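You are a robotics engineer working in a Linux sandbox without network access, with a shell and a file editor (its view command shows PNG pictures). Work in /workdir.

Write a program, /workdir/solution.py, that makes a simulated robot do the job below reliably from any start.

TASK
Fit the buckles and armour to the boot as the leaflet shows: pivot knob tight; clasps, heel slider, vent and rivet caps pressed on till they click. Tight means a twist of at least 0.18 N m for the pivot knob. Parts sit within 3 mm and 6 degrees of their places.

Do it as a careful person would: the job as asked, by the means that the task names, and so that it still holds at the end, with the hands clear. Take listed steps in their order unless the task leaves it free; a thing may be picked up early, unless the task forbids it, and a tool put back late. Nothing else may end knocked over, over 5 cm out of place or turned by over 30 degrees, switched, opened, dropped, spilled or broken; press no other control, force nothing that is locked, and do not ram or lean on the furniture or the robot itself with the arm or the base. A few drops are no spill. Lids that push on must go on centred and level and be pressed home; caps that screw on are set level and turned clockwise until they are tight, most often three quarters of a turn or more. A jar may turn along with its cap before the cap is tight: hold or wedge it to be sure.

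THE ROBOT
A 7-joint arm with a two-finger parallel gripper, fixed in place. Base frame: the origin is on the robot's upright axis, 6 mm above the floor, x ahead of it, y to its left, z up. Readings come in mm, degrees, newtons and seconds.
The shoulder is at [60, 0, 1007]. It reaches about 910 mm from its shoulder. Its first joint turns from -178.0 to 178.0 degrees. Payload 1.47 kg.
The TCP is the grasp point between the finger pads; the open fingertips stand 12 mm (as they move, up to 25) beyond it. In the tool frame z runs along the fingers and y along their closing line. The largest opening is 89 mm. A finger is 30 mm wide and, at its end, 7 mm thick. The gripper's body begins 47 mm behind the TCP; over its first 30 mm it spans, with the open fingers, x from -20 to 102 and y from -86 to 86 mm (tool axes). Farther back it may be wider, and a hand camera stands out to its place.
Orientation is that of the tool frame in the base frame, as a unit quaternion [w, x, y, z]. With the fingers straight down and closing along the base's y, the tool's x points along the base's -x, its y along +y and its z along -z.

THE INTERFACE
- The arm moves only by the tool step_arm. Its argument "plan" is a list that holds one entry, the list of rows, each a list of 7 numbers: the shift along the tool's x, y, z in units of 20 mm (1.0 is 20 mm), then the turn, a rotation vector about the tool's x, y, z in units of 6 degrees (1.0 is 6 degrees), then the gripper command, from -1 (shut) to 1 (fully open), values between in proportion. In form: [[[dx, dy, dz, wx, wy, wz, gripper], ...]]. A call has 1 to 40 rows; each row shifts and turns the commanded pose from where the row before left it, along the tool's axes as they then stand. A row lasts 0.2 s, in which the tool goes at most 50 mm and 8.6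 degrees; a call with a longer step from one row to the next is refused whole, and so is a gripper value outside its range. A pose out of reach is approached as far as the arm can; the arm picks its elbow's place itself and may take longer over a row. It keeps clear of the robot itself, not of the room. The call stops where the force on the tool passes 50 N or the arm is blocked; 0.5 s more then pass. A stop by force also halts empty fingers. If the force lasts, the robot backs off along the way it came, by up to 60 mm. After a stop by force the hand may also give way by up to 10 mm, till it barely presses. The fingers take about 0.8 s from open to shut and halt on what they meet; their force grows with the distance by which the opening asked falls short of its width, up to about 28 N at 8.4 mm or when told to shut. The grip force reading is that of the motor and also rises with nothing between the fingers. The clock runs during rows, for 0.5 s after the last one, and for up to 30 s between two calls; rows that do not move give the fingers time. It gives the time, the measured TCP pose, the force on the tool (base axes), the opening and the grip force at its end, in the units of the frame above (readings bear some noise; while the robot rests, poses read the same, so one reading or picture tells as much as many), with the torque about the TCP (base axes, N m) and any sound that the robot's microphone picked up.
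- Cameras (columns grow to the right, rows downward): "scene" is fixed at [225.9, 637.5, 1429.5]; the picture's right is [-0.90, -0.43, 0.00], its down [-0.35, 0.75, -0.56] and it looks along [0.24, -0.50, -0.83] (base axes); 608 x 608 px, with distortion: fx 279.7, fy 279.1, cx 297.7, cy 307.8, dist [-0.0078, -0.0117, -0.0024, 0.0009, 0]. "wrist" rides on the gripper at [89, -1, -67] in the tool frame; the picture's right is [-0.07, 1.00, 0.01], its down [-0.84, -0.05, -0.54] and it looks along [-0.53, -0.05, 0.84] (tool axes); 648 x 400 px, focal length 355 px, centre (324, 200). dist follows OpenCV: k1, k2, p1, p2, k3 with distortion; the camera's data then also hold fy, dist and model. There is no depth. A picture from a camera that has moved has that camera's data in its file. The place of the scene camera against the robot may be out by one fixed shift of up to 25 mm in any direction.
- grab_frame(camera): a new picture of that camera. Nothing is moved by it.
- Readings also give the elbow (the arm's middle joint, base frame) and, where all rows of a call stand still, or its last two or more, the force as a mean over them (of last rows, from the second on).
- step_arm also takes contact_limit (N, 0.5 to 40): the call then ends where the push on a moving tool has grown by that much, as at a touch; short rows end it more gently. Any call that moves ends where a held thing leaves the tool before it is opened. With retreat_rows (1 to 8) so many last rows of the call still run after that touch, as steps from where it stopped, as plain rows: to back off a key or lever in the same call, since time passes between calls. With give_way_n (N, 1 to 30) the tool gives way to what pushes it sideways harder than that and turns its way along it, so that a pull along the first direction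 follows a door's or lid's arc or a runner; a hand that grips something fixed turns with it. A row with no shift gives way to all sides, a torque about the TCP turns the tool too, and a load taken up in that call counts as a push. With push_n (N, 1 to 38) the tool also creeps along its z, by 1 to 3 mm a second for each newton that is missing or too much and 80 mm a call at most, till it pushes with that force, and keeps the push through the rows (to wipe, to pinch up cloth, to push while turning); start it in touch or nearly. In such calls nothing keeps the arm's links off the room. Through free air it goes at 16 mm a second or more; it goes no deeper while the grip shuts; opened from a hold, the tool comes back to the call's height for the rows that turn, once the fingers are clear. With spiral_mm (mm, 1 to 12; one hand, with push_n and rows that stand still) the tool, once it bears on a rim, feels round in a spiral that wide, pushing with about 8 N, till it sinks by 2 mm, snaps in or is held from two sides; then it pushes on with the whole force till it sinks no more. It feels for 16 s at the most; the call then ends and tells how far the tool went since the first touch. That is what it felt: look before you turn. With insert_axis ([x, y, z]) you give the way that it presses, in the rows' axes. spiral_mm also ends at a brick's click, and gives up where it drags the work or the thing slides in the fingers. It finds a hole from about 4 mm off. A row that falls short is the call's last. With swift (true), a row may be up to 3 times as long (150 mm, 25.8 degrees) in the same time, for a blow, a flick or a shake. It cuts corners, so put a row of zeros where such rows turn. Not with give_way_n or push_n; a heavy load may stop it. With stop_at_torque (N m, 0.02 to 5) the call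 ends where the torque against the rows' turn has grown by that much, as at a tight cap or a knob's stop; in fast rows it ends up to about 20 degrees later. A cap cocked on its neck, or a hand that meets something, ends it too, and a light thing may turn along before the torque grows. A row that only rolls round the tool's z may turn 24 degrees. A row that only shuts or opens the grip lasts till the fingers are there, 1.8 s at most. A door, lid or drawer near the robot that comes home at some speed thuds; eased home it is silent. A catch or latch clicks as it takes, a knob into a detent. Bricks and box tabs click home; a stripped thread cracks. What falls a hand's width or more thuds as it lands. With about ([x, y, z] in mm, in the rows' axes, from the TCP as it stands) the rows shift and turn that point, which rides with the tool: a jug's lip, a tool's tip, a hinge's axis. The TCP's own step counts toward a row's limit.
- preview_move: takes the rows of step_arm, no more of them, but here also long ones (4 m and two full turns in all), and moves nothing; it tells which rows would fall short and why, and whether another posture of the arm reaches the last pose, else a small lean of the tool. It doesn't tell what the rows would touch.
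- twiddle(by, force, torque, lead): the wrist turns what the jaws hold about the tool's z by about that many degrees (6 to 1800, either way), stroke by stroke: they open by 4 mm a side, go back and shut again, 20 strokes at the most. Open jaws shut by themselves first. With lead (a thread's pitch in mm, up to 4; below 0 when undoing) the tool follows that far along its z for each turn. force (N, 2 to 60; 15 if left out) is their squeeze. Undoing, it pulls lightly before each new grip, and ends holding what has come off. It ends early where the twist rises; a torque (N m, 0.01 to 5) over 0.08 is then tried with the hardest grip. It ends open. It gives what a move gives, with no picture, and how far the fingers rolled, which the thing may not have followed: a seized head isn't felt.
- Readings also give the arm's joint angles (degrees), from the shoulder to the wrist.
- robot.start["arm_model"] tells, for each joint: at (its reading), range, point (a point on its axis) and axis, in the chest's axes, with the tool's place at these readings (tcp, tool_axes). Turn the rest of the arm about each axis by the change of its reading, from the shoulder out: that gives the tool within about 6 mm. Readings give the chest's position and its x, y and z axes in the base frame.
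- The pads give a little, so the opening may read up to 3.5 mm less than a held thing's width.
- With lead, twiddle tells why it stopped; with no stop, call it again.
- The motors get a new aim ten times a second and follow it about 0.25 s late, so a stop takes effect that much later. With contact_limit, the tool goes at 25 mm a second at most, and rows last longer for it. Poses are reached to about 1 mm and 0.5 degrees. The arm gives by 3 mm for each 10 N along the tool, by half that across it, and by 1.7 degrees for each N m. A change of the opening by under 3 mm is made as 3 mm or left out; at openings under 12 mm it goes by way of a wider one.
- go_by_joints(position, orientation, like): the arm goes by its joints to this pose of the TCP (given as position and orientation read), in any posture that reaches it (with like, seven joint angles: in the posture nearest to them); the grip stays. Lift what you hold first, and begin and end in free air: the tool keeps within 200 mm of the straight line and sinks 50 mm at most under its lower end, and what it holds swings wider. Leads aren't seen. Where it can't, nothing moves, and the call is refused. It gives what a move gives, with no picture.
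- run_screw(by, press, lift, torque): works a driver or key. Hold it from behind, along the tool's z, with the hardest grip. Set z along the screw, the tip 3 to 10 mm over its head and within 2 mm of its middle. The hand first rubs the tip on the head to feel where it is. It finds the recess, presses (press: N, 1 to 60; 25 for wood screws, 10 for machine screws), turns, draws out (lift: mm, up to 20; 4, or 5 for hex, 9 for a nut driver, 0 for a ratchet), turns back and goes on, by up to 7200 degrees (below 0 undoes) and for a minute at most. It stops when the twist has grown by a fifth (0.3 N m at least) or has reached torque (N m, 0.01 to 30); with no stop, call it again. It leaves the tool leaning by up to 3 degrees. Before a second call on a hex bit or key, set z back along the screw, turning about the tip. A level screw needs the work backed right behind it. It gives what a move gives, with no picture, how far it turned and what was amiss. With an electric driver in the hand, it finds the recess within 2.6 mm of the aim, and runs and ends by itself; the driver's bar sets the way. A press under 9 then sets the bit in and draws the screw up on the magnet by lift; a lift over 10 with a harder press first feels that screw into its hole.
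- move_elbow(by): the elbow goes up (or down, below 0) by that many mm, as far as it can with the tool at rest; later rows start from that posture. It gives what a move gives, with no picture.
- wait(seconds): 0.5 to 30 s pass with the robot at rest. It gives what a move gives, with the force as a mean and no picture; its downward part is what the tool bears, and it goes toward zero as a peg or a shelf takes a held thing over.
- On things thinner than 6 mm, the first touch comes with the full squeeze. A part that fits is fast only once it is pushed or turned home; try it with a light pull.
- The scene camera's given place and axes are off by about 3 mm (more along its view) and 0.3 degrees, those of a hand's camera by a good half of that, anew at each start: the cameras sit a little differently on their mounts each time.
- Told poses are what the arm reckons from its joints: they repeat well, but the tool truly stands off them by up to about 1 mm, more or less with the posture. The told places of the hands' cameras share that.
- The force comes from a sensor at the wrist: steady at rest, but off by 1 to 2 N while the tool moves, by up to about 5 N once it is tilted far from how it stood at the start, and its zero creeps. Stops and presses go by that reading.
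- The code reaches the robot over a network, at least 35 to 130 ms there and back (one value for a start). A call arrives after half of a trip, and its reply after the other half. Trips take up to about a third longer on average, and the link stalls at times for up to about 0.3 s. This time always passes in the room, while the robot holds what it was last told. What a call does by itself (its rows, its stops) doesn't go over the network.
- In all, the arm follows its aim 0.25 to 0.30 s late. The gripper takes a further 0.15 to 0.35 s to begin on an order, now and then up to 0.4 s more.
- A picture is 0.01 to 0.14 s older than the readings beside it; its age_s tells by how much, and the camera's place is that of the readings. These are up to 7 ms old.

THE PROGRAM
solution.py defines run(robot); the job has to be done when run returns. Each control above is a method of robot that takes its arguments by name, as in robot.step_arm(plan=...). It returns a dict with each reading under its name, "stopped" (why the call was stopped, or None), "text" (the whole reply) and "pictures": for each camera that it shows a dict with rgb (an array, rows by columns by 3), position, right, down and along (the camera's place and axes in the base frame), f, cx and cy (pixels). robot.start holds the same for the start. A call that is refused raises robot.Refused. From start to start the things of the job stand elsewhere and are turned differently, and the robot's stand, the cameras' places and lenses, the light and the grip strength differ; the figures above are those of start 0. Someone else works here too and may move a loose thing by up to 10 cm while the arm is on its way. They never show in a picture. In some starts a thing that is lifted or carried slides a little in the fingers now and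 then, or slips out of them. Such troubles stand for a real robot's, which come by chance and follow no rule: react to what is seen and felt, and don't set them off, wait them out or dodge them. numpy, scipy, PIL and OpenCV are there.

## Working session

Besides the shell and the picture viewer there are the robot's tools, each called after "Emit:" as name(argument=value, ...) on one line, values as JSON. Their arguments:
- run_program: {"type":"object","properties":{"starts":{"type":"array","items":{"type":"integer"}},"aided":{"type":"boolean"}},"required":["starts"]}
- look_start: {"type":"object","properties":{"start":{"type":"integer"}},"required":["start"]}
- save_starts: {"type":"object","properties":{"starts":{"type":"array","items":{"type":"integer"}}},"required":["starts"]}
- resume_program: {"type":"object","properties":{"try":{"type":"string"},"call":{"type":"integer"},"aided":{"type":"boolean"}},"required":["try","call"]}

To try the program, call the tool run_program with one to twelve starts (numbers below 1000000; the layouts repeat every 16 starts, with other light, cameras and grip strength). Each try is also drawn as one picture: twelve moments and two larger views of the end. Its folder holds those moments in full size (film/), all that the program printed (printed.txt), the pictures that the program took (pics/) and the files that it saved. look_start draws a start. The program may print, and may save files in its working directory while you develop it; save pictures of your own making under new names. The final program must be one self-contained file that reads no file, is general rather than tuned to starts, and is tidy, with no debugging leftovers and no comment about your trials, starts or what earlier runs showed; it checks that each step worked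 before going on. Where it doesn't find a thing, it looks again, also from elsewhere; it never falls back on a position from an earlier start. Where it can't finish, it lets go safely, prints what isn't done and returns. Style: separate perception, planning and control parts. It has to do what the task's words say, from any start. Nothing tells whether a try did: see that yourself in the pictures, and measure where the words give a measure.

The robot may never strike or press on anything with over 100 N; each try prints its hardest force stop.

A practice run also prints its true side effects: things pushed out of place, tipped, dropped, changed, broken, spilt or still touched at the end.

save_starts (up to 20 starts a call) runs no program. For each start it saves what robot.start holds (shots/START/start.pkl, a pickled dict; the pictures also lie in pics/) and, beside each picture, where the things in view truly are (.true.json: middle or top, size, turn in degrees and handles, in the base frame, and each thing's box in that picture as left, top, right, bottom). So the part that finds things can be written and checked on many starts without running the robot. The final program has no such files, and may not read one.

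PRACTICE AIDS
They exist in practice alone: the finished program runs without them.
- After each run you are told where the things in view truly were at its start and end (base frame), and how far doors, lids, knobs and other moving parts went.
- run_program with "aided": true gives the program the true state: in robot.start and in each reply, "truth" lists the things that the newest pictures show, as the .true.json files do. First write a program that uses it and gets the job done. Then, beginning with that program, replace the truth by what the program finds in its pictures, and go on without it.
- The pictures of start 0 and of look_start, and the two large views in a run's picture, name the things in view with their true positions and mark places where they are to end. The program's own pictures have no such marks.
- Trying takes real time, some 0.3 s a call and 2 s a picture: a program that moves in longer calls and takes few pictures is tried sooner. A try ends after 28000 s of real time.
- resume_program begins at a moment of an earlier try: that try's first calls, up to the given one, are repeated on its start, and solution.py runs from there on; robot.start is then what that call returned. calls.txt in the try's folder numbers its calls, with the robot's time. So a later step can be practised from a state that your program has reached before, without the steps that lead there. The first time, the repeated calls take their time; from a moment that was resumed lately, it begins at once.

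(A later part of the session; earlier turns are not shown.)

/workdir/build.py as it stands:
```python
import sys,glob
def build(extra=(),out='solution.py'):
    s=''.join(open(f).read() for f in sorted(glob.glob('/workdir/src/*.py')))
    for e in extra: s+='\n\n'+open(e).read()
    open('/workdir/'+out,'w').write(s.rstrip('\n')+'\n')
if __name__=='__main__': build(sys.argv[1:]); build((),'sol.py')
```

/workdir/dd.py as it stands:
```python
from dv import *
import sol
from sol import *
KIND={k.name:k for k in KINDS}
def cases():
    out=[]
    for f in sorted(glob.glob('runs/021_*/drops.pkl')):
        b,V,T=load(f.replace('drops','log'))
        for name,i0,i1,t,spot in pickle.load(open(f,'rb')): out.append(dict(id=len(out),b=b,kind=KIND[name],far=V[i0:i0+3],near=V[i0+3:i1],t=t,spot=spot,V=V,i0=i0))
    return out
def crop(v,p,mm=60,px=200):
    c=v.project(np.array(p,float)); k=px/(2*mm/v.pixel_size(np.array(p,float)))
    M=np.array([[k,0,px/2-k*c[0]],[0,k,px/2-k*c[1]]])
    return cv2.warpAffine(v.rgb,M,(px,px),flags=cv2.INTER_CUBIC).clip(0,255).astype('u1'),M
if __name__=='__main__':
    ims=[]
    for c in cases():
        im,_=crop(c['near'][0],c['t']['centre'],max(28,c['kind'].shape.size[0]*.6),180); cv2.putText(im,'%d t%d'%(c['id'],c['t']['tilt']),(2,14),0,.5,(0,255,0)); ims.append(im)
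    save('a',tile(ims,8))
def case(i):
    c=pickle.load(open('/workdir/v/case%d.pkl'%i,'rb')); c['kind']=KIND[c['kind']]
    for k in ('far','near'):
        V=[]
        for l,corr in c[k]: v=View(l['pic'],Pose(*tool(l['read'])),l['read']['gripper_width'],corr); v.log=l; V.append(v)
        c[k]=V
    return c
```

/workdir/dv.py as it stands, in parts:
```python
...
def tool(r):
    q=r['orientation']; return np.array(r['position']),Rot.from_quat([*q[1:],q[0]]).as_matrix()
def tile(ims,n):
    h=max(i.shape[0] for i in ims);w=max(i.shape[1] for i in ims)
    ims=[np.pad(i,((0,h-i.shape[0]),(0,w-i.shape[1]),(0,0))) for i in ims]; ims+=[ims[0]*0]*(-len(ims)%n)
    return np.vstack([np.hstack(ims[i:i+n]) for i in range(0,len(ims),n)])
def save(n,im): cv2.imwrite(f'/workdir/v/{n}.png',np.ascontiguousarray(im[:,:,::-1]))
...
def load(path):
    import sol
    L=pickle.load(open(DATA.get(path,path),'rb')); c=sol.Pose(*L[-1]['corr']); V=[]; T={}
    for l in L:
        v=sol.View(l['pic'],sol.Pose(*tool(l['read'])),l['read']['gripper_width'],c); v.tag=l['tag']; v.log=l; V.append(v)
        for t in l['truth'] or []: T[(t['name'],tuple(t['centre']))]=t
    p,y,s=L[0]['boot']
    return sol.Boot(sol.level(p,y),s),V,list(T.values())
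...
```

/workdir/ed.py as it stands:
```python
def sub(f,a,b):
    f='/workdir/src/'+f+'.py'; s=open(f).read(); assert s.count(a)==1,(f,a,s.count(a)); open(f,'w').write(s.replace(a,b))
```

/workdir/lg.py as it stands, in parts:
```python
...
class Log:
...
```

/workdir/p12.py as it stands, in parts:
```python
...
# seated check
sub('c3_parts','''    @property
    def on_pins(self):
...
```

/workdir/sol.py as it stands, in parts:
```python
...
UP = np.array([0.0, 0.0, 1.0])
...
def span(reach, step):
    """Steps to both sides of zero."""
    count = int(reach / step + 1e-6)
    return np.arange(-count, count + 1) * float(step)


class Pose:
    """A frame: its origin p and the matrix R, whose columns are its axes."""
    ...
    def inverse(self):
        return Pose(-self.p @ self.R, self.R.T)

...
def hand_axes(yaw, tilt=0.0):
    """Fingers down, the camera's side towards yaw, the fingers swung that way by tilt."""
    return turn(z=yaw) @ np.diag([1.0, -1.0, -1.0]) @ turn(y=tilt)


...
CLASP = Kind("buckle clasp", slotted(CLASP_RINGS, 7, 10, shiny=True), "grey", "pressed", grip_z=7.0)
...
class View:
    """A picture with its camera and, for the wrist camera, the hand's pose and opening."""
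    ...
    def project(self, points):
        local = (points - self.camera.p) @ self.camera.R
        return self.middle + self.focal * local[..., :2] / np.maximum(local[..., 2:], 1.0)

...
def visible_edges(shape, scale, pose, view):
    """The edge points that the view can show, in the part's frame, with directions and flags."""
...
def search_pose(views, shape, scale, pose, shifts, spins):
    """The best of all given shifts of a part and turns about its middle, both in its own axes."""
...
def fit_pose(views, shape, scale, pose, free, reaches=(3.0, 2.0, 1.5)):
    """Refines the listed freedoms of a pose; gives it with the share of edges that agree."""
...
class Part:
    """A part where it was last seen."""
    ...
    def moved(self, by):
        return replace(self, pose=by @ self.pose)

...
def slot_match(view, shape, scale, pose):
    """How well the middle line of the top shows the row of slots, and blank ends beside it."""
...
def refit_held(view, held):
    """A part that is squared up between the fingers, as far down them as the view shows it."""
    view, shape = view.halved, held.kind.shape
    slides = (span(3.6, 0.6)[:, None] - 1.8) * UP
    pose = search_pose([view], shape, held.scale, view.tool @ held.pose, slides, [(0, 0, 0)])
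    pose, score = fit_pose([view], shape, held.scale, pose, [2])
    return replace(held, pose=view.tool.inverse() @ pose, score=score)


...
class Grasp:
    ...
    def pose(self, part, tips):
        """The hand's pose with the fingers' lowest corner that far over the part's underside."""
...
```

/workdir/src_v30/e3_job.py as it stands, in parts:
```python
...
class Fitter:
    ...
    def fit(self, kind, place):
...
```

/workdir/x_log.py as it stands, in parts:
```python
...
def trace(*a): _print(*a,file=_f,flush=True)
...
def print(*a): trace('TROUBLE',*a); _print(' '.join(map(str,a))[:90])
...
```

View /workdir/runs/033_start102/film.png

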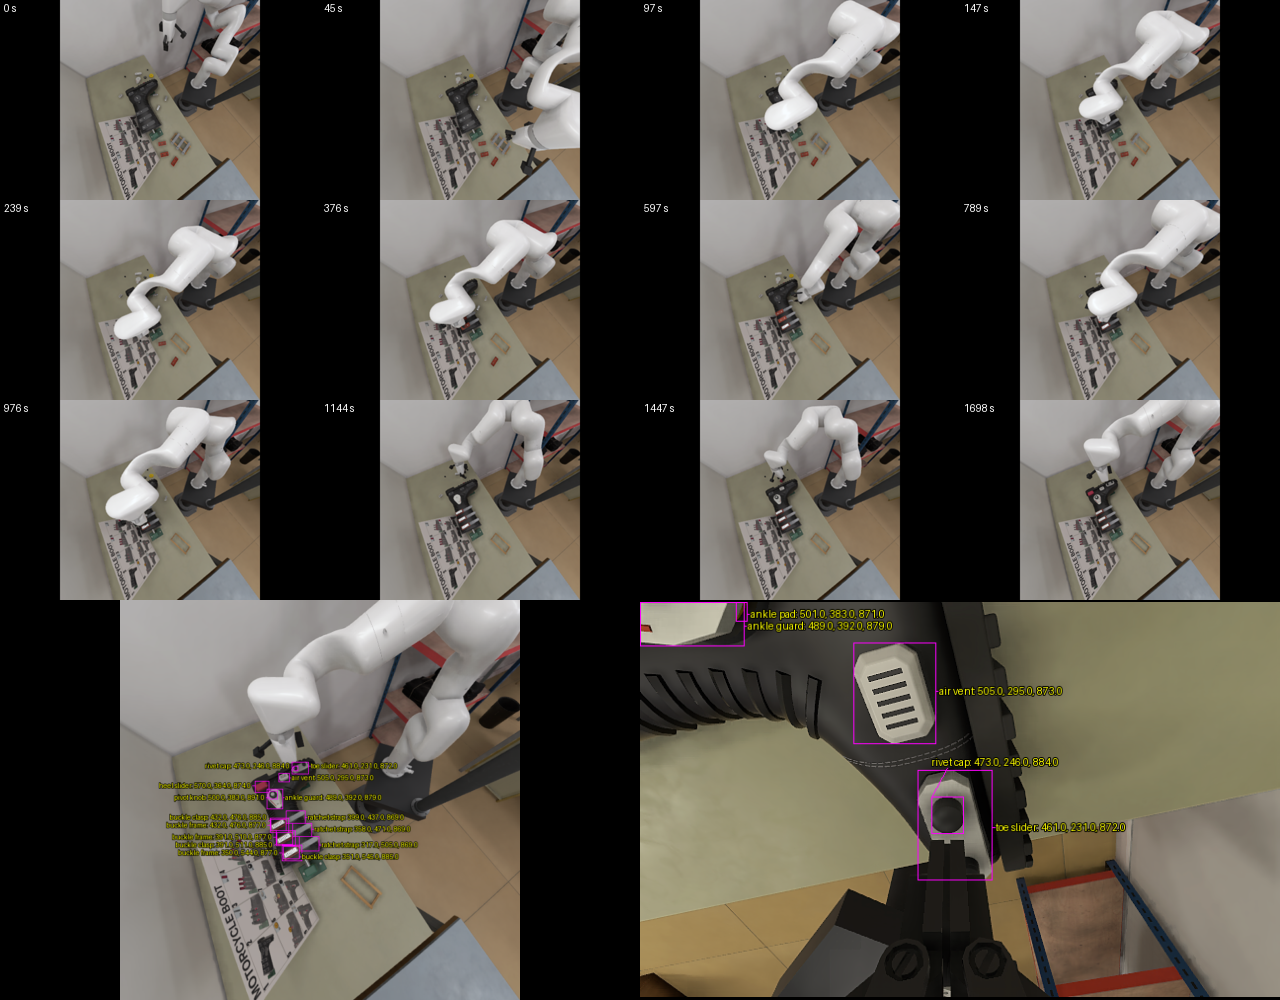

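```bash
cd /workdir; ls runs/033_start106/pics | head -8; ls runs/033_start106/pics | wc -l; cat x_log.py | head -120
```

```text
000_scene.json
000_scene.png
000_wrist.json
000_wrist.png
001_wrist.json
001_wrist.png
003_scene.json
003_scene.png
242
import pickle, sys, time
LOG=[]; TRUTH={}; G={}
np.set_printoptions(precision=2,suppress=True,linewidth=170)
_f=open('trace.txt','w')
def trace(*a): _print(*a,file=_f,flush=True)
def _l(self):
    y=self.robot.grab_frame(camera="wrist")
    tag='/'.join(sys._getframe(k).f_code.co_name for k in (2,1))
    LOG.append(dict(tag=tag,call=G.get('n'),pic=y['pictures']['wrist'],truth=y.get('truth'),corr=(self.correction.p,self.correction.R),read={k:v for k,v in self.reply.items() if k not in('pictures','truth','text')}))
    TRUTH['now']=y.get('truth') or []
    return View(y['pictures']['wrist'], self.pose, self.opening, self.correction)
Arm.look=_l
_r=Arm.read
def _rd(self,reply,aim=None):
    self.reply=reply; return _r(self,reply,aim)
Arm.read=_rd
_mb=measure_boot
def measure_boot(arm,boot):
    b=_mb(arm,boot); LOG[0]['boot']=(b.pose.p,b.pose.yaw,b.scale); trace('boot',b.pose.p,round(b.pose.yaw,2),round(b.scale,4),arm.correction.p,turn_vector(arm.correction.R)); return b
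class Spy:
    STD=('clock','position','orientation','force:','ft_torque','gripper_width','finger_force','joint angles','elbow','joints allow','chest','truth','mean force')
    def __init__(s,r): s.r=r; s.start=r.start; s.Refused=r.Refused; G['n']=0
    def __getattr__(s,name):
        def f(**k):
            G['n']+=1; y=getattr(s.r,name)(**k)
            st=[sys._getframe(i).f_code.co_name for i in (3,2,1)]
            if name=='grab_frame': trace('#%d pic %d'%(G['n'],len(LOG))); return y
            o={a:b for a,b in k.items() if a not in('plan','position','orientation','like')}
            ex=' | '.join(l for l in y['text'].split('\n') if not l.startswith(s.STD))
            ex=ex.replace('the force on the tool changed by as much as was asked','touch').split('; the commanded')[0]+(' | '+ex.split('| ')[-1] if '; the commanded' in ex and '; the commanded' not in ex.split('| ')[-1] else '')
            trace('#%d'%G['n'],'/'.join(st[:2]),len(k.get('plan',[[]])[0]),o or '',y.get('position'),'F',y.get('force'),'w',y.get('gripper_width'),y.get('finger_force'),np.round(y.get('joint angles',[0])).astype(int).tolist(),ex)
            return y
        return f
def logged(run):
    def f(robot):
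        try: run(Spy(robot))
        finally: pickle.dump(LOG,open('log.pkl','wb'))
    return f
def truth_of(part,tool):
    c=[t for t in TRUTH['now'] if t['name']==part.kind.name and norm(t['centre']-part.centre)<22]
    return 'T %s tilt %s'%(((c[0]['centre']-part.centre)@tool.R).round(1),c[0]['tilt']) if c else 'T none'
def spy(name,show,cls=None):
    f=getattr(cls,name) if cls else globals()[name]
    def g(*a,**k):
        t=time.process_time(); r=f(*a,**k); G['dt']=time.process_time()-t
        who=sys._getframe(1).f_code.co_name; show(who,r,*a); return r
    g.__code__=g.__code__.replace(co_name=name)
    setattr(cls,name,g) if cls else globals().__setitem__(name,g)
def ps(p,b=None):
    t=[t for t in TRUTH.get('now',[]) if t['name']==p.kind.name and norm(t['centre']-p.centre)<22]
    return '[%s %.2f t%d %s%s%s]'%(p.kind.name[-5:],p.score,p.pose.tilt,G['boot'].local(p.centre).round().astype(int).tolist(),' A' if p.astray else '',' T d%.1f t%d'%(norm(t[0]['centre']-p.centre),t[0]['tilt']) if t else '')
def _refit(who,r,view,part,*a):
    if who=='approach': trace('near',round(r.score,2),r.pose.p-part.pose.p,ps(r))
spy('refit',_refit)
spy('measure_boot',lambda w,r,*a:G.update(boot=r))
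spy('fit_pose',lambda w,r,v,sh,k,p,*a: w=='show_seated' and trace('check' if len(v)==1 else 'second',round(r[1],2),r[0].p-p.p,round(r[0].angle_to(p),1)))
spy('refit_held',lambda w,r,v,h: trace('hover',round(r.score,2),h.pose.p,round(r.pose.p[2]-h.pose.p[2],2),truth_of(h.moved(v.tool),v.tool)))
spy('best_grasp',lambda w,g,b,p,gs,least: least<4 and trace('move',w,ps(p),g and 'y%d%+d t%d l%d a%d w%d c%.0f'%(g.yaw,g.skew,g.tilt,g.lean,g.along,g.width,clearance(g.pose(p,1),g.opening,b.obstacles(p.box[0].p[2],p))),'%.0fs'%G['dt']))
spy('likely_strays',lambda w,r,v,k,b,c,*a: trace('strays',w,b.boot.local(c).round(),*map(ps,r[:4]),'%.0fs'%G['dt']))
spy('settled',lambda w,r,*a: trace('settled',ps(r)))
spy('survey',lambda w,r,s: trace('survey',len(s.bench.leaflet),*[ps(p) for k in KINDS for p in s.bench.loose if p.kind is k]),Lookout)
spy('gap',lambda w,r,s,goal: trace('gap',goal.inverse()(s.arm.pose.p)),Fitter)
spy('drift',lambda w,r,s,v,*a: trace('drift',(r@v.tool.R)[:2],len(s.drifts)),Fitter)
spy('grip',lambda w,r,s,p,g: trace('grip',round(s.arm.opening-g.width,2),s.arm.squeeze,'tips',round(lowest_tip(s.arm.pose,s.arm.opening)-p.box[0].p[2],1)),Picker)
_fit=Fitter.fit_next
def fit_next(self): trace('=====',self.bench.undone()[0][0].name); return _fit(self)
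Fitter.fit_next=fit_next
_print=print
def print(*a): trace('TROUBLE',*a); _print(' '.join(map(str,a))[:90])
spy('low_way',lambda w,r,b,*a: trace('low',r and round(r[1][0].p[2]-b.boot.table),'%.0fs'%G['dt']))
```

```bash
cd /workdir && cat > mo.py <<'E'
import sys,glob,cv2,numpy as np,os
# mo.py run from to [cols] [width]  |  mo.py run n1,n2,.. [cols] [width]
r=sys.argv[1].replace('_','_start'); fs=sorted(glob.glob(f'runs/{r}/pics/*_wrist.png'),key=lambda f:int(os.path.basename(f).split('_')[0]))
num=lambda f:int(os.path.basename(f).split('_')[0])
if ',' in sys.argv[2]: ns=[int(x) for x in sys.argv[2].split(',') if x]; fs=[f for f in fs if num(f) in ns]; a=sys.argv[3:]
else: fs=[f for f in fs if int(sys.argv[2])<=num(f)<=int(sys.argv[3])]; a=sys.argv[4:]
cols=int(a[0]) if a else 8; w=int(a[1]) if len(a)>1 else 200; h=w*400//648
T=[]
for f in fs:
    im=cv2.resize(cv2.imread(f),(w,h),interpolation=cv2.INTER_AREA); cv2.putText(im,str(num(f)),(3,14),0,.5,(0,255,255),1); T.append(im)
while len(T)%cols: T.append(0*T[0])
cv2.imwrite('v/a.png',np.vstack([np.hstack(T[i:i+cols]) for i in range(0,len(T),cols)])); print(len(fs))
E
python3 mo.py 033_106 240 440
```

```text
35
```

View /workdir/v/a.png

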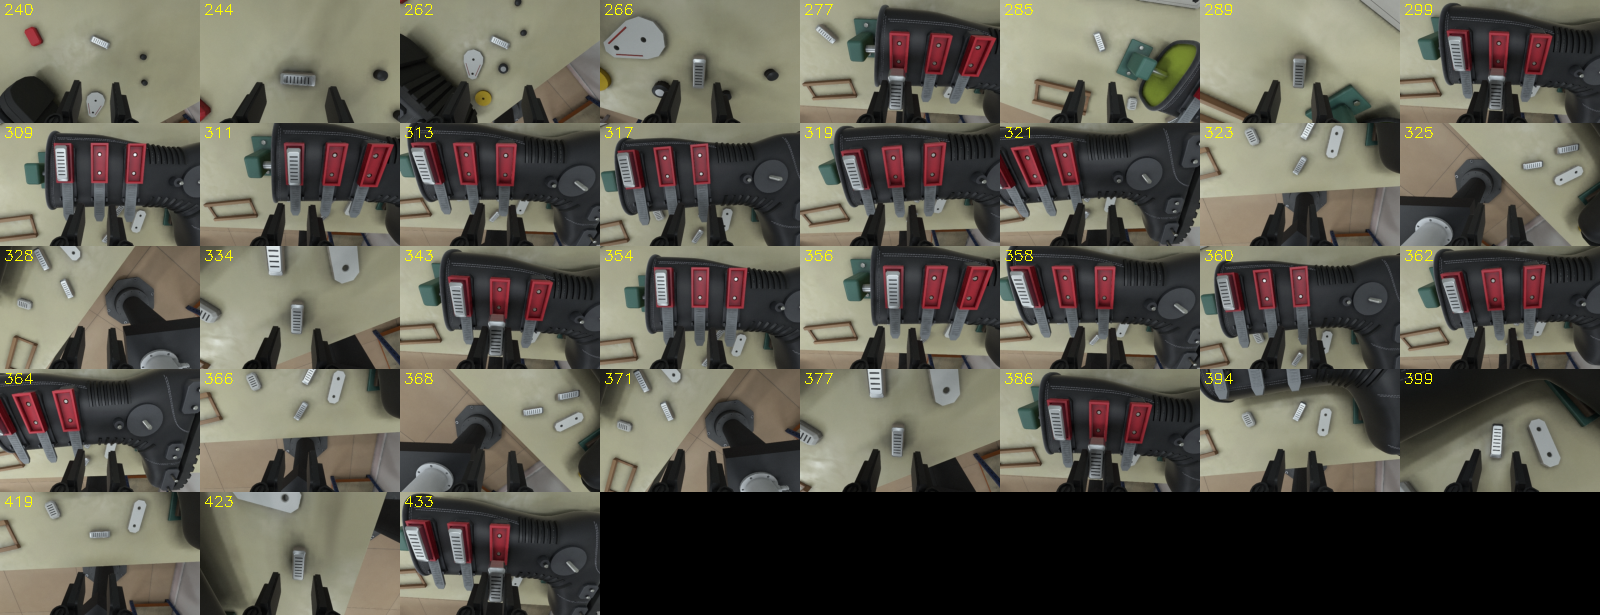

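```bash
cd /workdir && python3 - <<'E'
import cv2,numpy as np
T=[]
for n in (277,299,343,386,433):
    im=cv2.imread(f'runs/033_start106/pics/{n}_wrist.png')[200:400,250:380]
    im=cv2.resize(im,None,fx=2.4,fy=2.4,interpolation=cv2.INTER_CUBIC); cv2.putText(im,str(n),(3,14),0,.5,(0,255,255),1); T.append(im)
cv2.imwrite('v/a.png',np.hstack(T))
E
```

```text
(no output)
```

View /workdir/v/a.png

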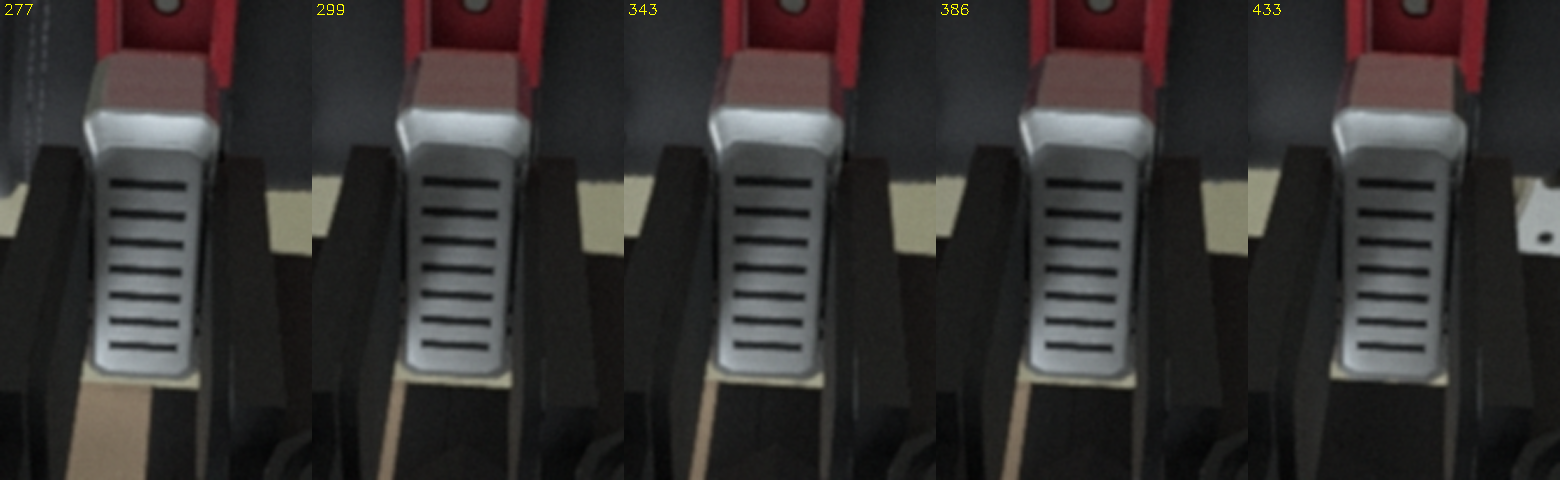

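```bash
cd /workdir && python3 - <<'E'
import glob,re,collections,numpy as np
D=collections.defaultdict(list)
for f in sorted(glob.glob('runs/0[23][0-9]_start*/trace.txt')):
    if int(f[5:8])<23: continue
    k=None;pic=None
    for l in open(f):
        if l.startswith('====='): k=l[6:].strip()
        if ' pic ' in l: pic=l.split()[-1]
        if l.startswith('hover'): D[k].append((float(l.split()[1]),f[5:-10],pic,l.strip()))
for k,v in D.items():
    s=np.array([x[0] for x in v]); print(k,len(s),np.percentile(s,[0,5,25,50,75]).round(2))
for x in sorted(D['buckle clasp'])[:25]: print(x[1:])
E
ls runs/*/log*.pkl | tail -30; cat lg.py; df -h . | tail -1
```

```text
ratchet strap 92 [0.23 0.45 0.61 0.7  0.77]
buckle frame 94 [0.5  0.52 0.57 0.61 0.66]
buckle clasp 84 [0.14 0.22 0.31 0.35 0.38]
ankle pad 36 [0.3  0.56 0.64 0.72 0.82]
ankle guard 29 [0.48 0.61 0.76 0.79 0.82]
pivot knob 25 [0.62 0.67 0.76 0.78 0.81]
air vent 29 [0.57 0.59 0.67 0.71 0.74]
heel slider 26 [0.51 0.52 0.61 0.65 0.72]
toe slider 25 [0.59 0.61 0.7  0.78 0.82]
rivet cap 45 [0.24 0.27 0.4  0.49 0.54]
('023_start15', '54', 'hover 0.14 [-0.19 -0.   32.48] 0.06 T [ 4.5  0.2 -0.7] tilt 0')
('031_start7', '314', 'hover 0.2 [ 1.06 -0.   33.43] -0.17 T [ 1.2 -0.1 -1.8] tilt 1')
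('031_start7', '324', 'hover 0.2 [-0.06 -0.   34.03] -0.78 T [ 0.8 -0.1 -0.8] tilt 0')
('023_start13', '55', 'hover 0.22 [-0.12  0.   32.9 ] -0.94 T [-0.6 -0.4 -1.1] tilt 0')
('026_start29', '63', 'hover 0.22 [ 0.18 -0.   33.09] 0.18 T [ 1.4 -0.2 -1.5] tilt 0')
('032_start5', '249', 'hover 0.23 [ 0.05 -0.   31.73] -0.31 T [ 0.7  0.7 -0.2] tilt 0')
('029_start7', '219', 'hover 0.24 [-0.1  -0.   34.41] -0.13 T [ 1.  -0.4 -2.5] tilt 0')
('026_start2', '51', 'hover 0.25 [ 0.08 -0.   33.12] 0.2 T [ 0.3 -0.1 -0.1] tilt 0')
('026_start2', '59', 'hover 0.25 [-0.15 -0.   32.12] -0.3 T [ 0.5 -1.  -1. ] tilt 0')
('026_start2', '54', 'hover 0.26 [ 1.2   0.   32.81] -0.45 T [-0.1  0.1 -0.4] tilt 0')
('026_start28', '52', 'hover 0.26 [ 0.26 -0.   34.22] -0.47 T [ 0.5  1.7 -1.4] tilt 1')
('028_start18', '49', 'hover 0.26 [ 0.94  0.   34.25] -0.38 T [ 0.4  0.2 -2.7] tilt 1')
('029_start12', '94', 'hover 0.26 [ 0.37  0.   32.53] -0.55 T [-0.1 -0.1  0.3] tilt 0')
('026_start29', '68', 'hover 0.27 [ 0.19 -0.   33.1 ] 2.03 T [0.9 0.2 0.8] tilt 1')
('023_start11', '122', 'hover 0.28 [-0.6  -0.   33.93] -1.37 T [-0.8 -0.2 -2.1] tilt 0')
('023_start13', '58', 'hover 0.29 [-0.14  0.   32.51] -0.1 T [-0.3 -0.8 -0.3] tilt 0')
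('029_start2', '159', 'hover 0.29 [ 0.09  0.   31.9 ] 0.02 T [-0.1 -0.1 -0.4] tilt 0')
('029_start7', '236', 'hover 0.29 [-0.08 -0.   34.01] -0.2 T [ 1.5  0.3 -1.7] tilt 0')
('031_start12', '219', 'hover 0.29 [ 0.28 -0.   32.45] -0.12 T [ 0.2 -0.5  0.5] tilt 0')
('031_start2', '385', 'hover 0.29 [-0.01 -0.   32.12] -0.21 T [ 0.2 -0.1  0.4] tilt 0')
('023_start12', '59', 'hover 0.3 [ 0.12  0.   31.69] 0.46 T [-0.1  0.   0.5] tilt 0')
('023_start13', '69', 'hover 0.31 [ 1.18  0.   32.7 ] -0.57 T [ 0.1 -0.3 -0.9] tilt 0')
('028_start24', '61', 'hover 0.31 [ 0.46  0.   33.51] 0.56 T [ 0.1  0.1 -0.1] tilt 0')
('031_start2', '367', 'hover 0.31 [-0.78  0.   32.03] -0.25 T [-0.3  0.1  0.2] tilt 0')
('028_start19', '62', 'hover 0.32 [ 0.26 -0.   32.48] -0.0 T [ 0.7 -0.5 -1.1] tilt 0')
runs/022_start13/log.pkl
runs/022_start14/log.pkl
runs/022_start15/log.pkl
runs/022_start2/log.pkl
runs/023_start0/log.pkl
runs/023_start11/log.pkl
runs/023_start12/log.pkl
runs/023_start13/log.pkl
runs/023_start14/log.pkl
runs/023_start15/log.pkl
runs/024_start12/log.pkl
runs/025_start12/log.pkl
runs/026_start1/log.pkl
runs/026_start2/log.pkl
runs/026_start27/log.pkl
runs/026_start28/log.pkl
runs/026_start29/log.pkl
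runs/026_start3/log.pkl
runs/026_start4/log.pkl
runs/027_start3/log.pkl
runs/028_start18/log.pkl
runs/028_start19/log.pkl
runs/028_start20/log.pkl
runs/028_start22/log.pkl
runs/028_start24/log.pkl
runs/028_start43/log.pkl
runs/032_start13/log.pkl
runs/032_start3/log.pkl
runs/032_start5/log.pkl
runs/032_start8/log.pkl
from dd import *
class Log:
    def __init__(s,name):
        s.d='runs/%s/L/'%name.replace('_','_start'); s.L=pickle.load(open(s.d+'meta.pkl','rb')); p,y,k=s.L[0]['boot']; s.b=Boot(level(p,y),k); s.c=Pose(*s.L[-1]['corr'])
    def __getitem__(s,n):
        l=s.L[n]; v=View(dict(l['pic'],rgb=np.load(s.d+'%d.npy'%n)),Pose(*tool(l['read'])),l['read']['gripper_width'],s.c); v.log=l; return v
/dev/vda        252G   16G   66G  19% /
```

```bash
cd /workdir && cat split.py dd.py | head -40; ls -d runs/*/L | tr '\n' ' '
```

```text
import sys,pickle,os,glob,cv2,numpy as np
for f in sorted(glob.glob(f'runs/{sys.argv[1]}_*/log.pkl')):
    L=pickle.load(open(f,'rb')); d=f[:-7]+'L'; os.makedirs(d,exist_ok=True)
    for n,l in enumerate(L): np.save(f'{d}/{n}.npy',l['pic'].pop('rgb'))
    pickle.dump(L,open(d+'/meta.pkl','wb')); os.remove(f); del L
from dv import *
import sol
from sol import *
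KIND={k.name:k for k in KINDS}
def cases():
    out=[]
    for f in sorted(glob.glob('runs/021_*/drops.pkl')):
        b,V,T=load(f.replace('drops','log'))
        for name,i0,i1,t,spot in pickle.load(open(f,'rb')): out.append(dict(id=len(out),b=b,kind=KIND[name],far=V[i0:i0+3],near=V[i0+3:i1],t=t,spot=spot,V=V,i0=i0))
    return out
def crop(v,p,mm=60,px=200):
    c=v.project(np.array(p,float)); k=px/(2*mm/v.pixel_size(np.array(p,float)))
    M=np.array([[k,0,px/2-k*c[0]],[0,k,px/2-k*c[1]]])
    return cv2.warpAffine(v.rgb,M,(px,px),flags=cv2.INTER_CUBIC).clip(0,255).astype('u1'),M
if __name__=='__main__':
    ims=[]
    for c in cases():
        im,_=crop(c['near'][0],c['t']['centre'],max(28,c['kind'].shape.size[0]*.6),180); cv2.putText(im,'%d t%d'%(c['id'],c['t']['tilt']),(2,14),0,.5,(0,255,0)); ims.append(im)
    save('a',tile(ims,8))
def case(i):
    c=pickle.load(open('/workdir/v/case%d.pkl'%i,'rb')); c['kind']=KIND[c['kind']]
    for k in ('far','near'):
        V=[]
        for l,corr in c[k]: v=View(l['pic'],Pose(*tool(l['read'])),l['read']['gripper_width'],corr); v.log=l; V.append(v)
        c[k]=V
    return c
runs/029_start1/L runs/029_start2/L runs/029_start7/L runs/031_start1/L runs/031_start12/L runs/031_start2/L runs/031_start7/L 
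```

```bash
cd /workdir && for r in 023 026 028 032; do python3 split.py $r; done; cat > hv.py <<'E'
from lg import *
import re,os
out=[]
for f in sorted(glob.glob('runs/0[23][0-9]_start*/trace.txt')):
    if int(f[5:8])<23 or not os.path.exists(f[:-9]+'L'): continue
    L=Log(f[5:-10].replace('start','')); k=None
    for l in open(f):
        if l.startswith('====='): k=l[6:].strip()
        if ' pic ' in l: pic=int(l.split()[-1])
        if l.startswith('hover'):
            v=L[pic]; br=re.findall(r'\[([^\]]*)\]',l)
            p=np.array(br[0].split(),float); T=np.array(br[1].split(),float) if len(br)>1 else None
            out.append(dict(run=f[5:-10],pic=pic,kind=k,p=p,T=T,scale=L.b.scale,score=float(l.split()[1]),picture=v.picture,tool=(v.tool.p,v.tool.R),op=v.opening,corr=(L.c.p,L.c.R),line=l.strip()))
pickle.dump(out,open('v/hover.pkl','wb')); print(len(out))
E
python3 hv.py; cat > t40.py <<'E'
from dd import *
H=pickle.load(open('v/hover.pkl','rb'))
def get(h):
    v=View(h['picture'],Pose(*h['tool']),h['op'],Pose(*h['corr']))
    return v,Part(KIND[h['kind']],Pose(h['p'],hand_axes(0).T),h['scale'])
if __name__=='__main__':
    ims=[]
    for kind in ('buckle clasp','rivet cap'):
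        hs=sorted([h for h in H if h['kind']==kind],key=lambda h:h['score'])
        for h in hs[:6]+hs[len(hs)//2:][:2]:
            v,held=get(h); seen=refit_held(v,held); p=seen.moved(v.tool)
            im,M=crop(v,p.centre,30,400)
            pts,_,mark=visible_edges(p.kind.shape,p.scale,p.pose,v.halved)
            for q,m in zip(v.project(p.pose(pts))@M[:,:2].T+M[:,2],mark): cv2.circle(im,tuple(np.round(q).astype(int)),1,(255,0,0) if m else (0,255,0),-1)
            im=np.ascontiguousarray(im[:,100:300]); cv2.putText(im,'%s %.2f'%(h['run'][:3]+h['run'][9:],seen.score),(2,14),0,.5,(255,255,0)); ims.append(im)
    save('a',tile(ims,8))
E
python3 t40.py
```

```text
472
```

View /workdir/v/a.png

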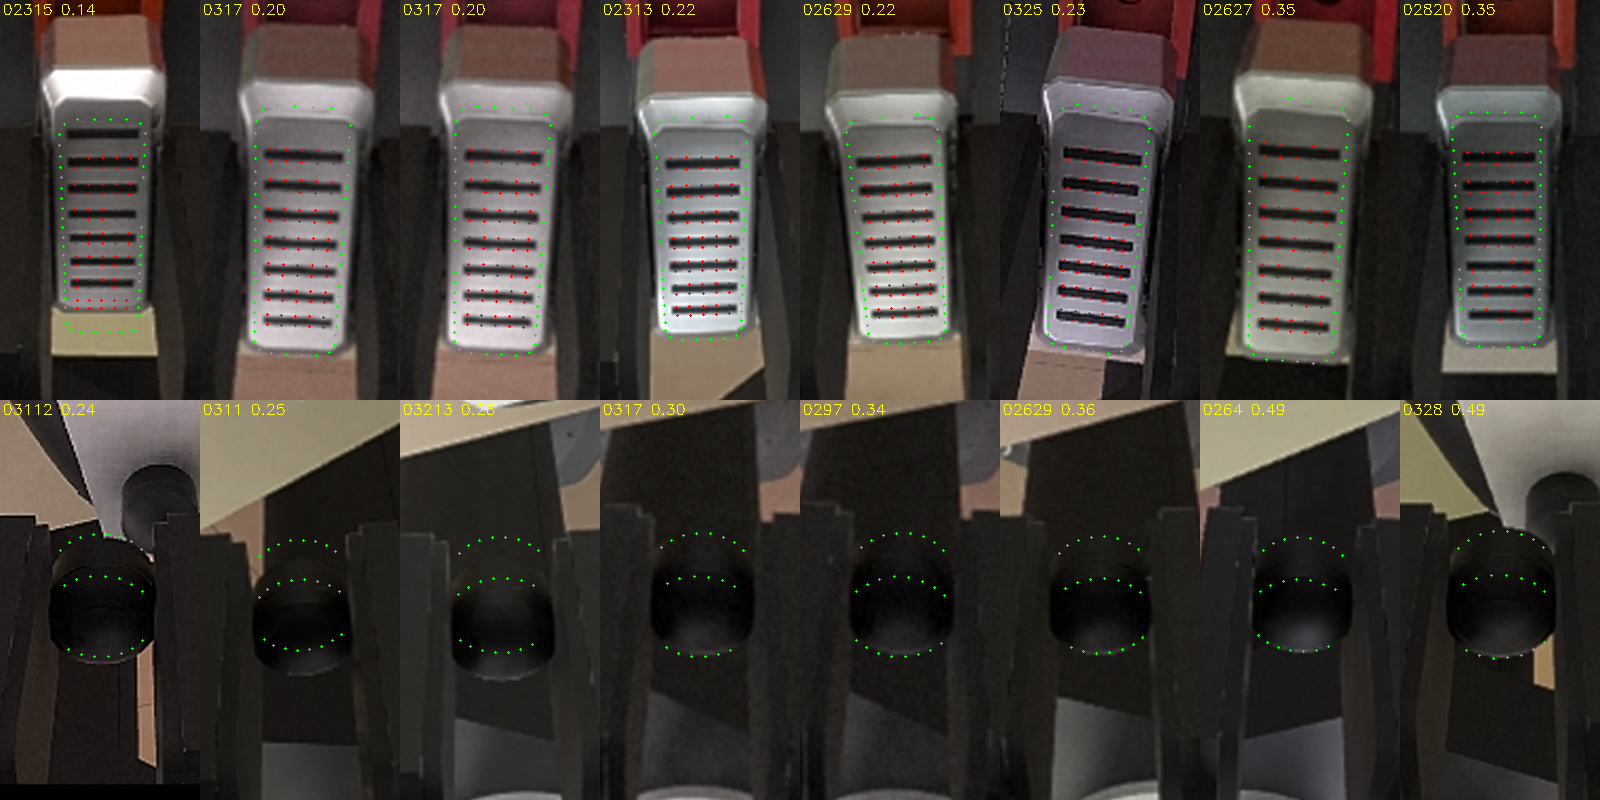

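```bash
cd /workdir && cat > t41.py <<'E'
from t40 import *
import collections
def new(view,held,shape=None):
    view=view.halved; shape=shape or held.kind.shape
    start=view.tool@held.pose
    fits=[fit_pose([view],shape,held.scale,start@Pose(-d*UP),[2]) for d in (0,2,4)]
    pose,score=max(fits,key=lambda f:f[1])
    return replace(held,pose=view.tool.inverse()@pose,score=score)
R=collections.defaultdict(list)
dull=replace(CLASP.shape,shiny=False)
for h in H:
    v,held=get(h)
    a=refit_held(v,held)
    if abs(a.score-h['score'])>0.05:
        held=replace(held,pose=Pose(h['p'],hand_axes(180).T)); a=refit_held(v,held)
    b=new(v,held); row=[a.score,b.score,a.pose.p[2]-held.pose.p[2],b.pose.p[2]-held.pose.p[2]]
    if held.kind is CLASP:
        c=new(v,held,dull); off=new(v,held.moved(Pose([4.5,0,0])),dull); off2=new(v,held.moved(Pose([-4.5,0,0])),dull)
        sm=lambda p:slot_match(v,CLASP.shape,p.scale,v.tool@p.pose)
        row+=[c.score,c.pose.p[2]-held.pose.p[2],off.score,off2.score,sm(a),sm(c),sm(off),sm(off2)]
        if a.score<.27: print(h['run'],h['T'],np.round(row,2))
    R[h['kind']].append(row)
for k,r in R.items(): print(k); print(np.percentile(r,[0,5,50,95,100],axis=0).round(2))
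E
python3 t41.py
```

```text
023_start13 [-0.6 -0.4 -1.1] [ 0.22  0.36 -0.93  3.82  0.44 -0.97  0.47  0.52  0.81  0.82  0.67  0.64]
023_start15 [ 4.5  0.2 -0.7] [0.14 0.31 0.06 4.73 0.36 4.82 0.58 0.34 0.63 0.66 0.84 0.53]
026_start2 [ 0.3 -0.1 -0.1] [0.26 0.35 0.2  4.67 0.55 0.15 0.49 0.46 0.82 0.84 0.64 0.64]
026_start2 [-0.1  0.1 -0.4] [ 0.26  0.37 -0.45  4.04  0.54 -0.5   0.51  0.43  0.83  0.84  0.62  0.67]
026_start2 [ 0.5 -1.  -1. ] [ 0.25  0.36 -0.31  4.16  0.5  -0.38  0.47  0.4   0.81  0.84  0.66  0.55]
026_start28 [ 0.5  1.7 -1.4] [ 0.26  0.31 -0.47  4.17  0.55 -0.53  0.44  0.37  0.79  0.81  0.64  0.67]
026_start29 [ 1.4 -0.2 -1.5] [0.22 0.31 0.18 5.07 0.54 0.17 0.45 0.45 0.79 0.8  0.66 0.6 ]
026_start29 [0.9 0.2 0.8] [0.27 0.27 2.03 2.03 0.53 1.98 0.45 0.4  0.76 0.78 0.65 0.59]
028_start18 [ 0.4  0.2 -2.7] [ 0.26  0.35 -0.38  4.01  0.53 -0.41  0.47  0.41  0.82  0.83  0.64  0.71]
029_start7 [ 1.  -0.4 -2.5] [ 0.24  0.29 -0.14  4.93  0.54 -0.17  0.46  0.39  0.78  0.8   0.65  0.64]
031_start7 [ 1.2 -0.1 -1.8] [ 0.2   0.32 -0.17  5.04  0.5  -0.2   0.47  0.4   0.81  0.82  0.63  0.65]
031_start7 [ 0.8 -0.1 -0.8] [ 0.2   0.32 -0.78  4.42  0.49 -0.83  0.46  0.4   0.8   0.82  0.65  0.65]
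032_start5 [ 0.7  0.7 -0.2] [ 0.23  0.3  -0.32  4.71  0.51 -0.35  0.46  0.39  0.81  0.82  0.65  0.63]
ratchet strap
[[ 0.23  0.22 -1.94 -1.94]
 [ 0.45  0.49 -0.72 -0.73]
 [ 0.69  0.69  0.02  0.02]
 [ 0.83  0.83  1.87  1.29]
 [ 0.9   0.9   5.64  2.79]]
buckle frame
[[ 0.5   0.33 -1.56 -1.56]
 [ 0.52  0.53 -1.01 -1.  ]
 [ 0.61  0.63 -0.22 -0.3 ]
 [ 0.7   0.71  1.5   1.53]
 [ 0.76  0.76  6.76  4.62]]
buckle clasp
[[ 0.14  0.27 -1.55 -2.4   0.36 -1.61  0.37  0.26  0.6   0.6   0.48  0.3 ]
 [ 0.22  0.3  -0.97 -0.97  0.47 -1.07  0.41  0.31  0.76  0.77  0.62  0.38]
 [ 0.35  0.36 -0.11  0.45  0.56 -0.16  0.46  0.39  0.81  0.83  0.64  0.66]
 [ 0.49  0.49  0.94  5.07  0.65  0.92  0.52  0.48  0.84  0.86  0.67  0.72]
 [ 0.53  0.53  2.67  6.36  0.66  4.82  0.58  0.52  0.85  0.88  0.84  0.76]]
ankle pad
[[ 0.3   0.34 -0.57 -1.42]
 [ 0.57  0.58 -0.34 -0.42]
 [ 0.77  0.77  0.16  0.13]
 [ 0.86  0.86  5.76  5.76]
 [ 0.87  0.87  6.34  6.34]]
ankle guard
[[ 0.18  0.18 -1.3  -1.3 ]
 [ 0.21  0.21 -0.96 -0.96]
 [ 0.79  0.79 -0.05 -0.05]
 [ 0.85  0.85  3.2   3.2 ]
 [ 0.86  0.86  3.83  3.82]]
pivot knob
[[ 0.62  0.62 -0.96 -0.96]
 [ 0.68  0.68 -0.86 -0.86]
 [ 0.78  0.78 -0.44 -0.44]
 [ 0.86  0.86  0.45  0.45]
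 [ 0.87  0.87  1.46  1.46]]
air vent
[[ 0.57  0.57 -0.57 -0.57]
 [ 0.59  0.59 -0.52 -0.51]
 [ 0.71  0.71 -0.09 -0.09]
 [ 0.77  0.77  1.05  1.05]
 [ 0.78  0.78  1.43  1.43]]
heel slider
[[ 0.51  0.52 -1.2  -1.2 ]
 [ 0.53  0.53 -1.04 -1.03]
 [ 0.65  0.65  0.4   0.4 ]
 [ 0.76  0.76  0.93  0.93]
 [ 0.77  0.77  0.98  0.98]]
toe slider
[[ 0.59  0.6  -1.82 -1.81]
 [ 0.61  0.61 -0.9  -0.89]
 [ 0.79  0.79 -0.02 -0.02]
 [ 0.86  0.86  1.07  1.14]
 [ 0.87  0.87  2.46  2.46]]
rivet cap
[[ 0.24  0.26 -1.71 -1.72]
 [ 0.25  0.36 -1.58 -1.5 ]
 [ 0.48  0.5  -0.39 -0.51]
 [ 0.62  0.62  5.04  0.07]
 [ 0.7   0.7   5.11  5.41]]
```

```bash
cd /workdir && python3 - <<'E'
from ed import sub
sub('c3_parts','''    view, shape = view.halved, held.kind.shape
    slides = (span(3.6, 0.6)[:, None] - 1.8) * UP
    pose = search_pose([view], shape, held.scale, view.tool @ held.pose, slides, [(0, 0, 0)])
    pose, score = fit_pose([view], shape, held.scale, pose, [2])
''','''    views, shape, taken = [view.halved], replace(held.kind.shape, shiny=False), view.tool @ held.pose
    slid = search_pose(views, shape, held.scale, taken, (span(3.6, 0.6)[:, None] - 1.8) * UP, [(0, 0, 0)])
    pose, score = max((fit_pose(views, shape, held.scale, guess, [2]) for guess in (taken, slid)),
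                      key=lambda fit: fit[1])
''')
E
python3 build.py; cat > t42.py <<'E'
from t40 import *
import collections
R=collections.defaultdict(list); A=[]
for h in H:
    v,held=get(h)
    a=max((refit_held(v,replace(held,pose=Pose(h['p'],hand_axes(y).T))) for y in (0,180)),key=lambda p:p.score)
    R[h['kind']].append([a.score,a.pose.p[2]-h['p'][2]]); A.append((a.score,len(A),h,a))
for k,r in R.items(): print(k,*np.percentile(r,[0,5,50,95,100],axis=0).round(2).T)
ims=[]
for s,_,h,a in sorted(A)[:8]+[x for x in A if x[3].pose.p[2]-x[2]['p'][2]>3][:16]:
    v,_=get(h); p=a.moved(v.tool); print(h['run'],h['kind'],h['line'],'%.2f %.1f'%(s,a.pose.p[2]-h['p'][2]))
    im,M=crop(v,p.centre,40,300)
    pts,_,mark=visible_edges(replace(p.kind.shape,shiny=False),p.scale,p.pose,v.halved)
    for q,m in zip(v.project(p.pose(pts))@M[:,:2].T+M[:,2],mark): cv2.circle(im,tuple(np.round(q).astype(int)),1,(255,0,0) if m else (0,255,0),-1)
    im=np.ascontiguousarray(im[:,50:250]); cv2.putText(im,'%s %.2f'%(h['run'][:3]+h['run'][9:],s),(2,14),0,.5,(255,255,0)); ims.append(im)
save('a',tile(ims,8))
E
python3 t42.py
```

```text
ratchet strap [0.23 0.49 0.69 0.83 0.9 ] [-1.94 -0.72  0.01  1.28  2.79]
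buckle frame [0.5  0.54 0.63 0.7  0.76] [-1.56 -1.   -0.29  1.51  6.76]
buckle clasp [0.36 0.47 0.56 0.65 0.66] [-1.61 -1.07 -0.16  0.92  4.82]
ankle pad [0.34 0.57 0.77 0.86 0.87] [-1.42 -0.42  0.13  5.76  6.34]
ankle guard [0.18 0.21 0.79 0.85 0.86] [-1.3  -0.96 -0.05  3.2   3.83]
pivot knob [0.62 0.68 0.78 0.86 0.87] [-0.96 -0.86 -0.44  0.45  1.46]
air vent [0.57 0.59 0.71 0.77 0.78] [-0.57 -0.52 -0.09  1.05  1.43]
heel slider [0.51 0.53 0.65 0.76 0.77] [-1.2  -1.03  0.4   0.93  0.98]
toe slider [0.59 0.61 0.79 0.86 0.87] [-1.82 -0.9  -0.02  1.07  2.46]
rivet cap [0.29 0.36 0.5  0.62 0.7 ] [-1.72 -1.56 -0.52  0.    0.32]
031_start1 ankle guard hover 0.82 [ 0.28 -0.   23.97] 0.08 T [ 1.2 -0.6 -1.6] tilt 1 0.18 3.1
031_start1 ankle guard hover 0.83 [-0.17 -0.   24.47] 0.88 T [ 0.7 -0.6 -1.1] tilt 1 0.20 3.8
031_start1 ankle guard hover 0.84 [-0.23  0.   24.47] 0.32 T [ 1.1 -0.3 -1.7] tilt 1 0.22 3.3
031_start12 ratchet strap hover 0.23 [16.65  0.   25.38] -0.7 T [ 0.1  0.2 -0.6] tilt 0 0.23 -0.7
029_start7 ratchet strap hover 0.29 [16.71 -0.   27.81] -0.66 T [-0.2  0.4 -1.7] tilt 0 0.29 -0.7
032_start13 rivet cap hover 0.26 [ 0.09  0.   26.57] 4.57 T [ 0.6 -0.8 -1. ] tilt 0 0.29 -1.6
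031_start7 rivet cap hover 0.3 [ 0.17 -0.   27.93] -1.64 T [ 1.3  0.1 -0.9] tilt 0 0.30 -1.6
032_start13 ankle pad hover 0.3 [ 0.35 -0.   23.87] 1.13 T [ 0.1  0.1 -0.1] tilt 173 0.34 -1.4
023_start15 buckle clasp hover 0.14 [-0.19 -0.   32.48] 0.06 T [ 4.5  0.2 -0.7] tilt 0 0.36 4.8
026_start27 buckle frame hover 0.57 [ 0.35 -0.   26.63] 4.63 T [0.6 1.1 4.4] tilt 0 0.57 4.6
026_start29 buckle frame hover 0.64 [ 0.46  0.   27.19] 3.47 T [0.4 0.  2.7] tilt 0 0.63 3.5
029_start1 ankle pad hover 0.82 [-0.4  -0.   23.59] 6.34 T [ 1.7 -0.8  3.6] tilt 178 0.82 6.3
029_start2 ankle pad hover 0.78 [ 0.52  0.   23.8 ] 5.67 T [0.6 0.4 2.5] tilt 179 0.78 5.7
029_start7 ankle pad hover 0.74 [-0.72 -0.   25.8 ] 6.0 T [2.2 0.3 1.7] tilt 180 0.74 6.0
031_start1 ankle guard hover 0.84 [-0.23  0.   24.47] 0.32 T [ 1.1 -0.3 -1.7] tilt 1 0.22 3.3
031_start1 ankle guard hover 0.82 [ 0.28 -0.   23.97] 0.08 T [ 1.2 -0.6 -1.6] tilt 1 0.18 3.1
031_start1 ankle guard hover 0.83 [-0.17 -0.   24.47] 0.88 T [ 0.7 -0.6 -1.1] tilt 1 0.20 3.8
032_start5 buckle frame hover 0.62 [-0.13  0.   26.02] 6.76 T [0.2 0.6 7.4] tilt 1 0.62 6.8
032_start5 buckle frame hover 0.63 [ 0.07  0.   26.23] 3.53 T [0.3 0.7 3.6] tilt 0 0.63 3.5
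```

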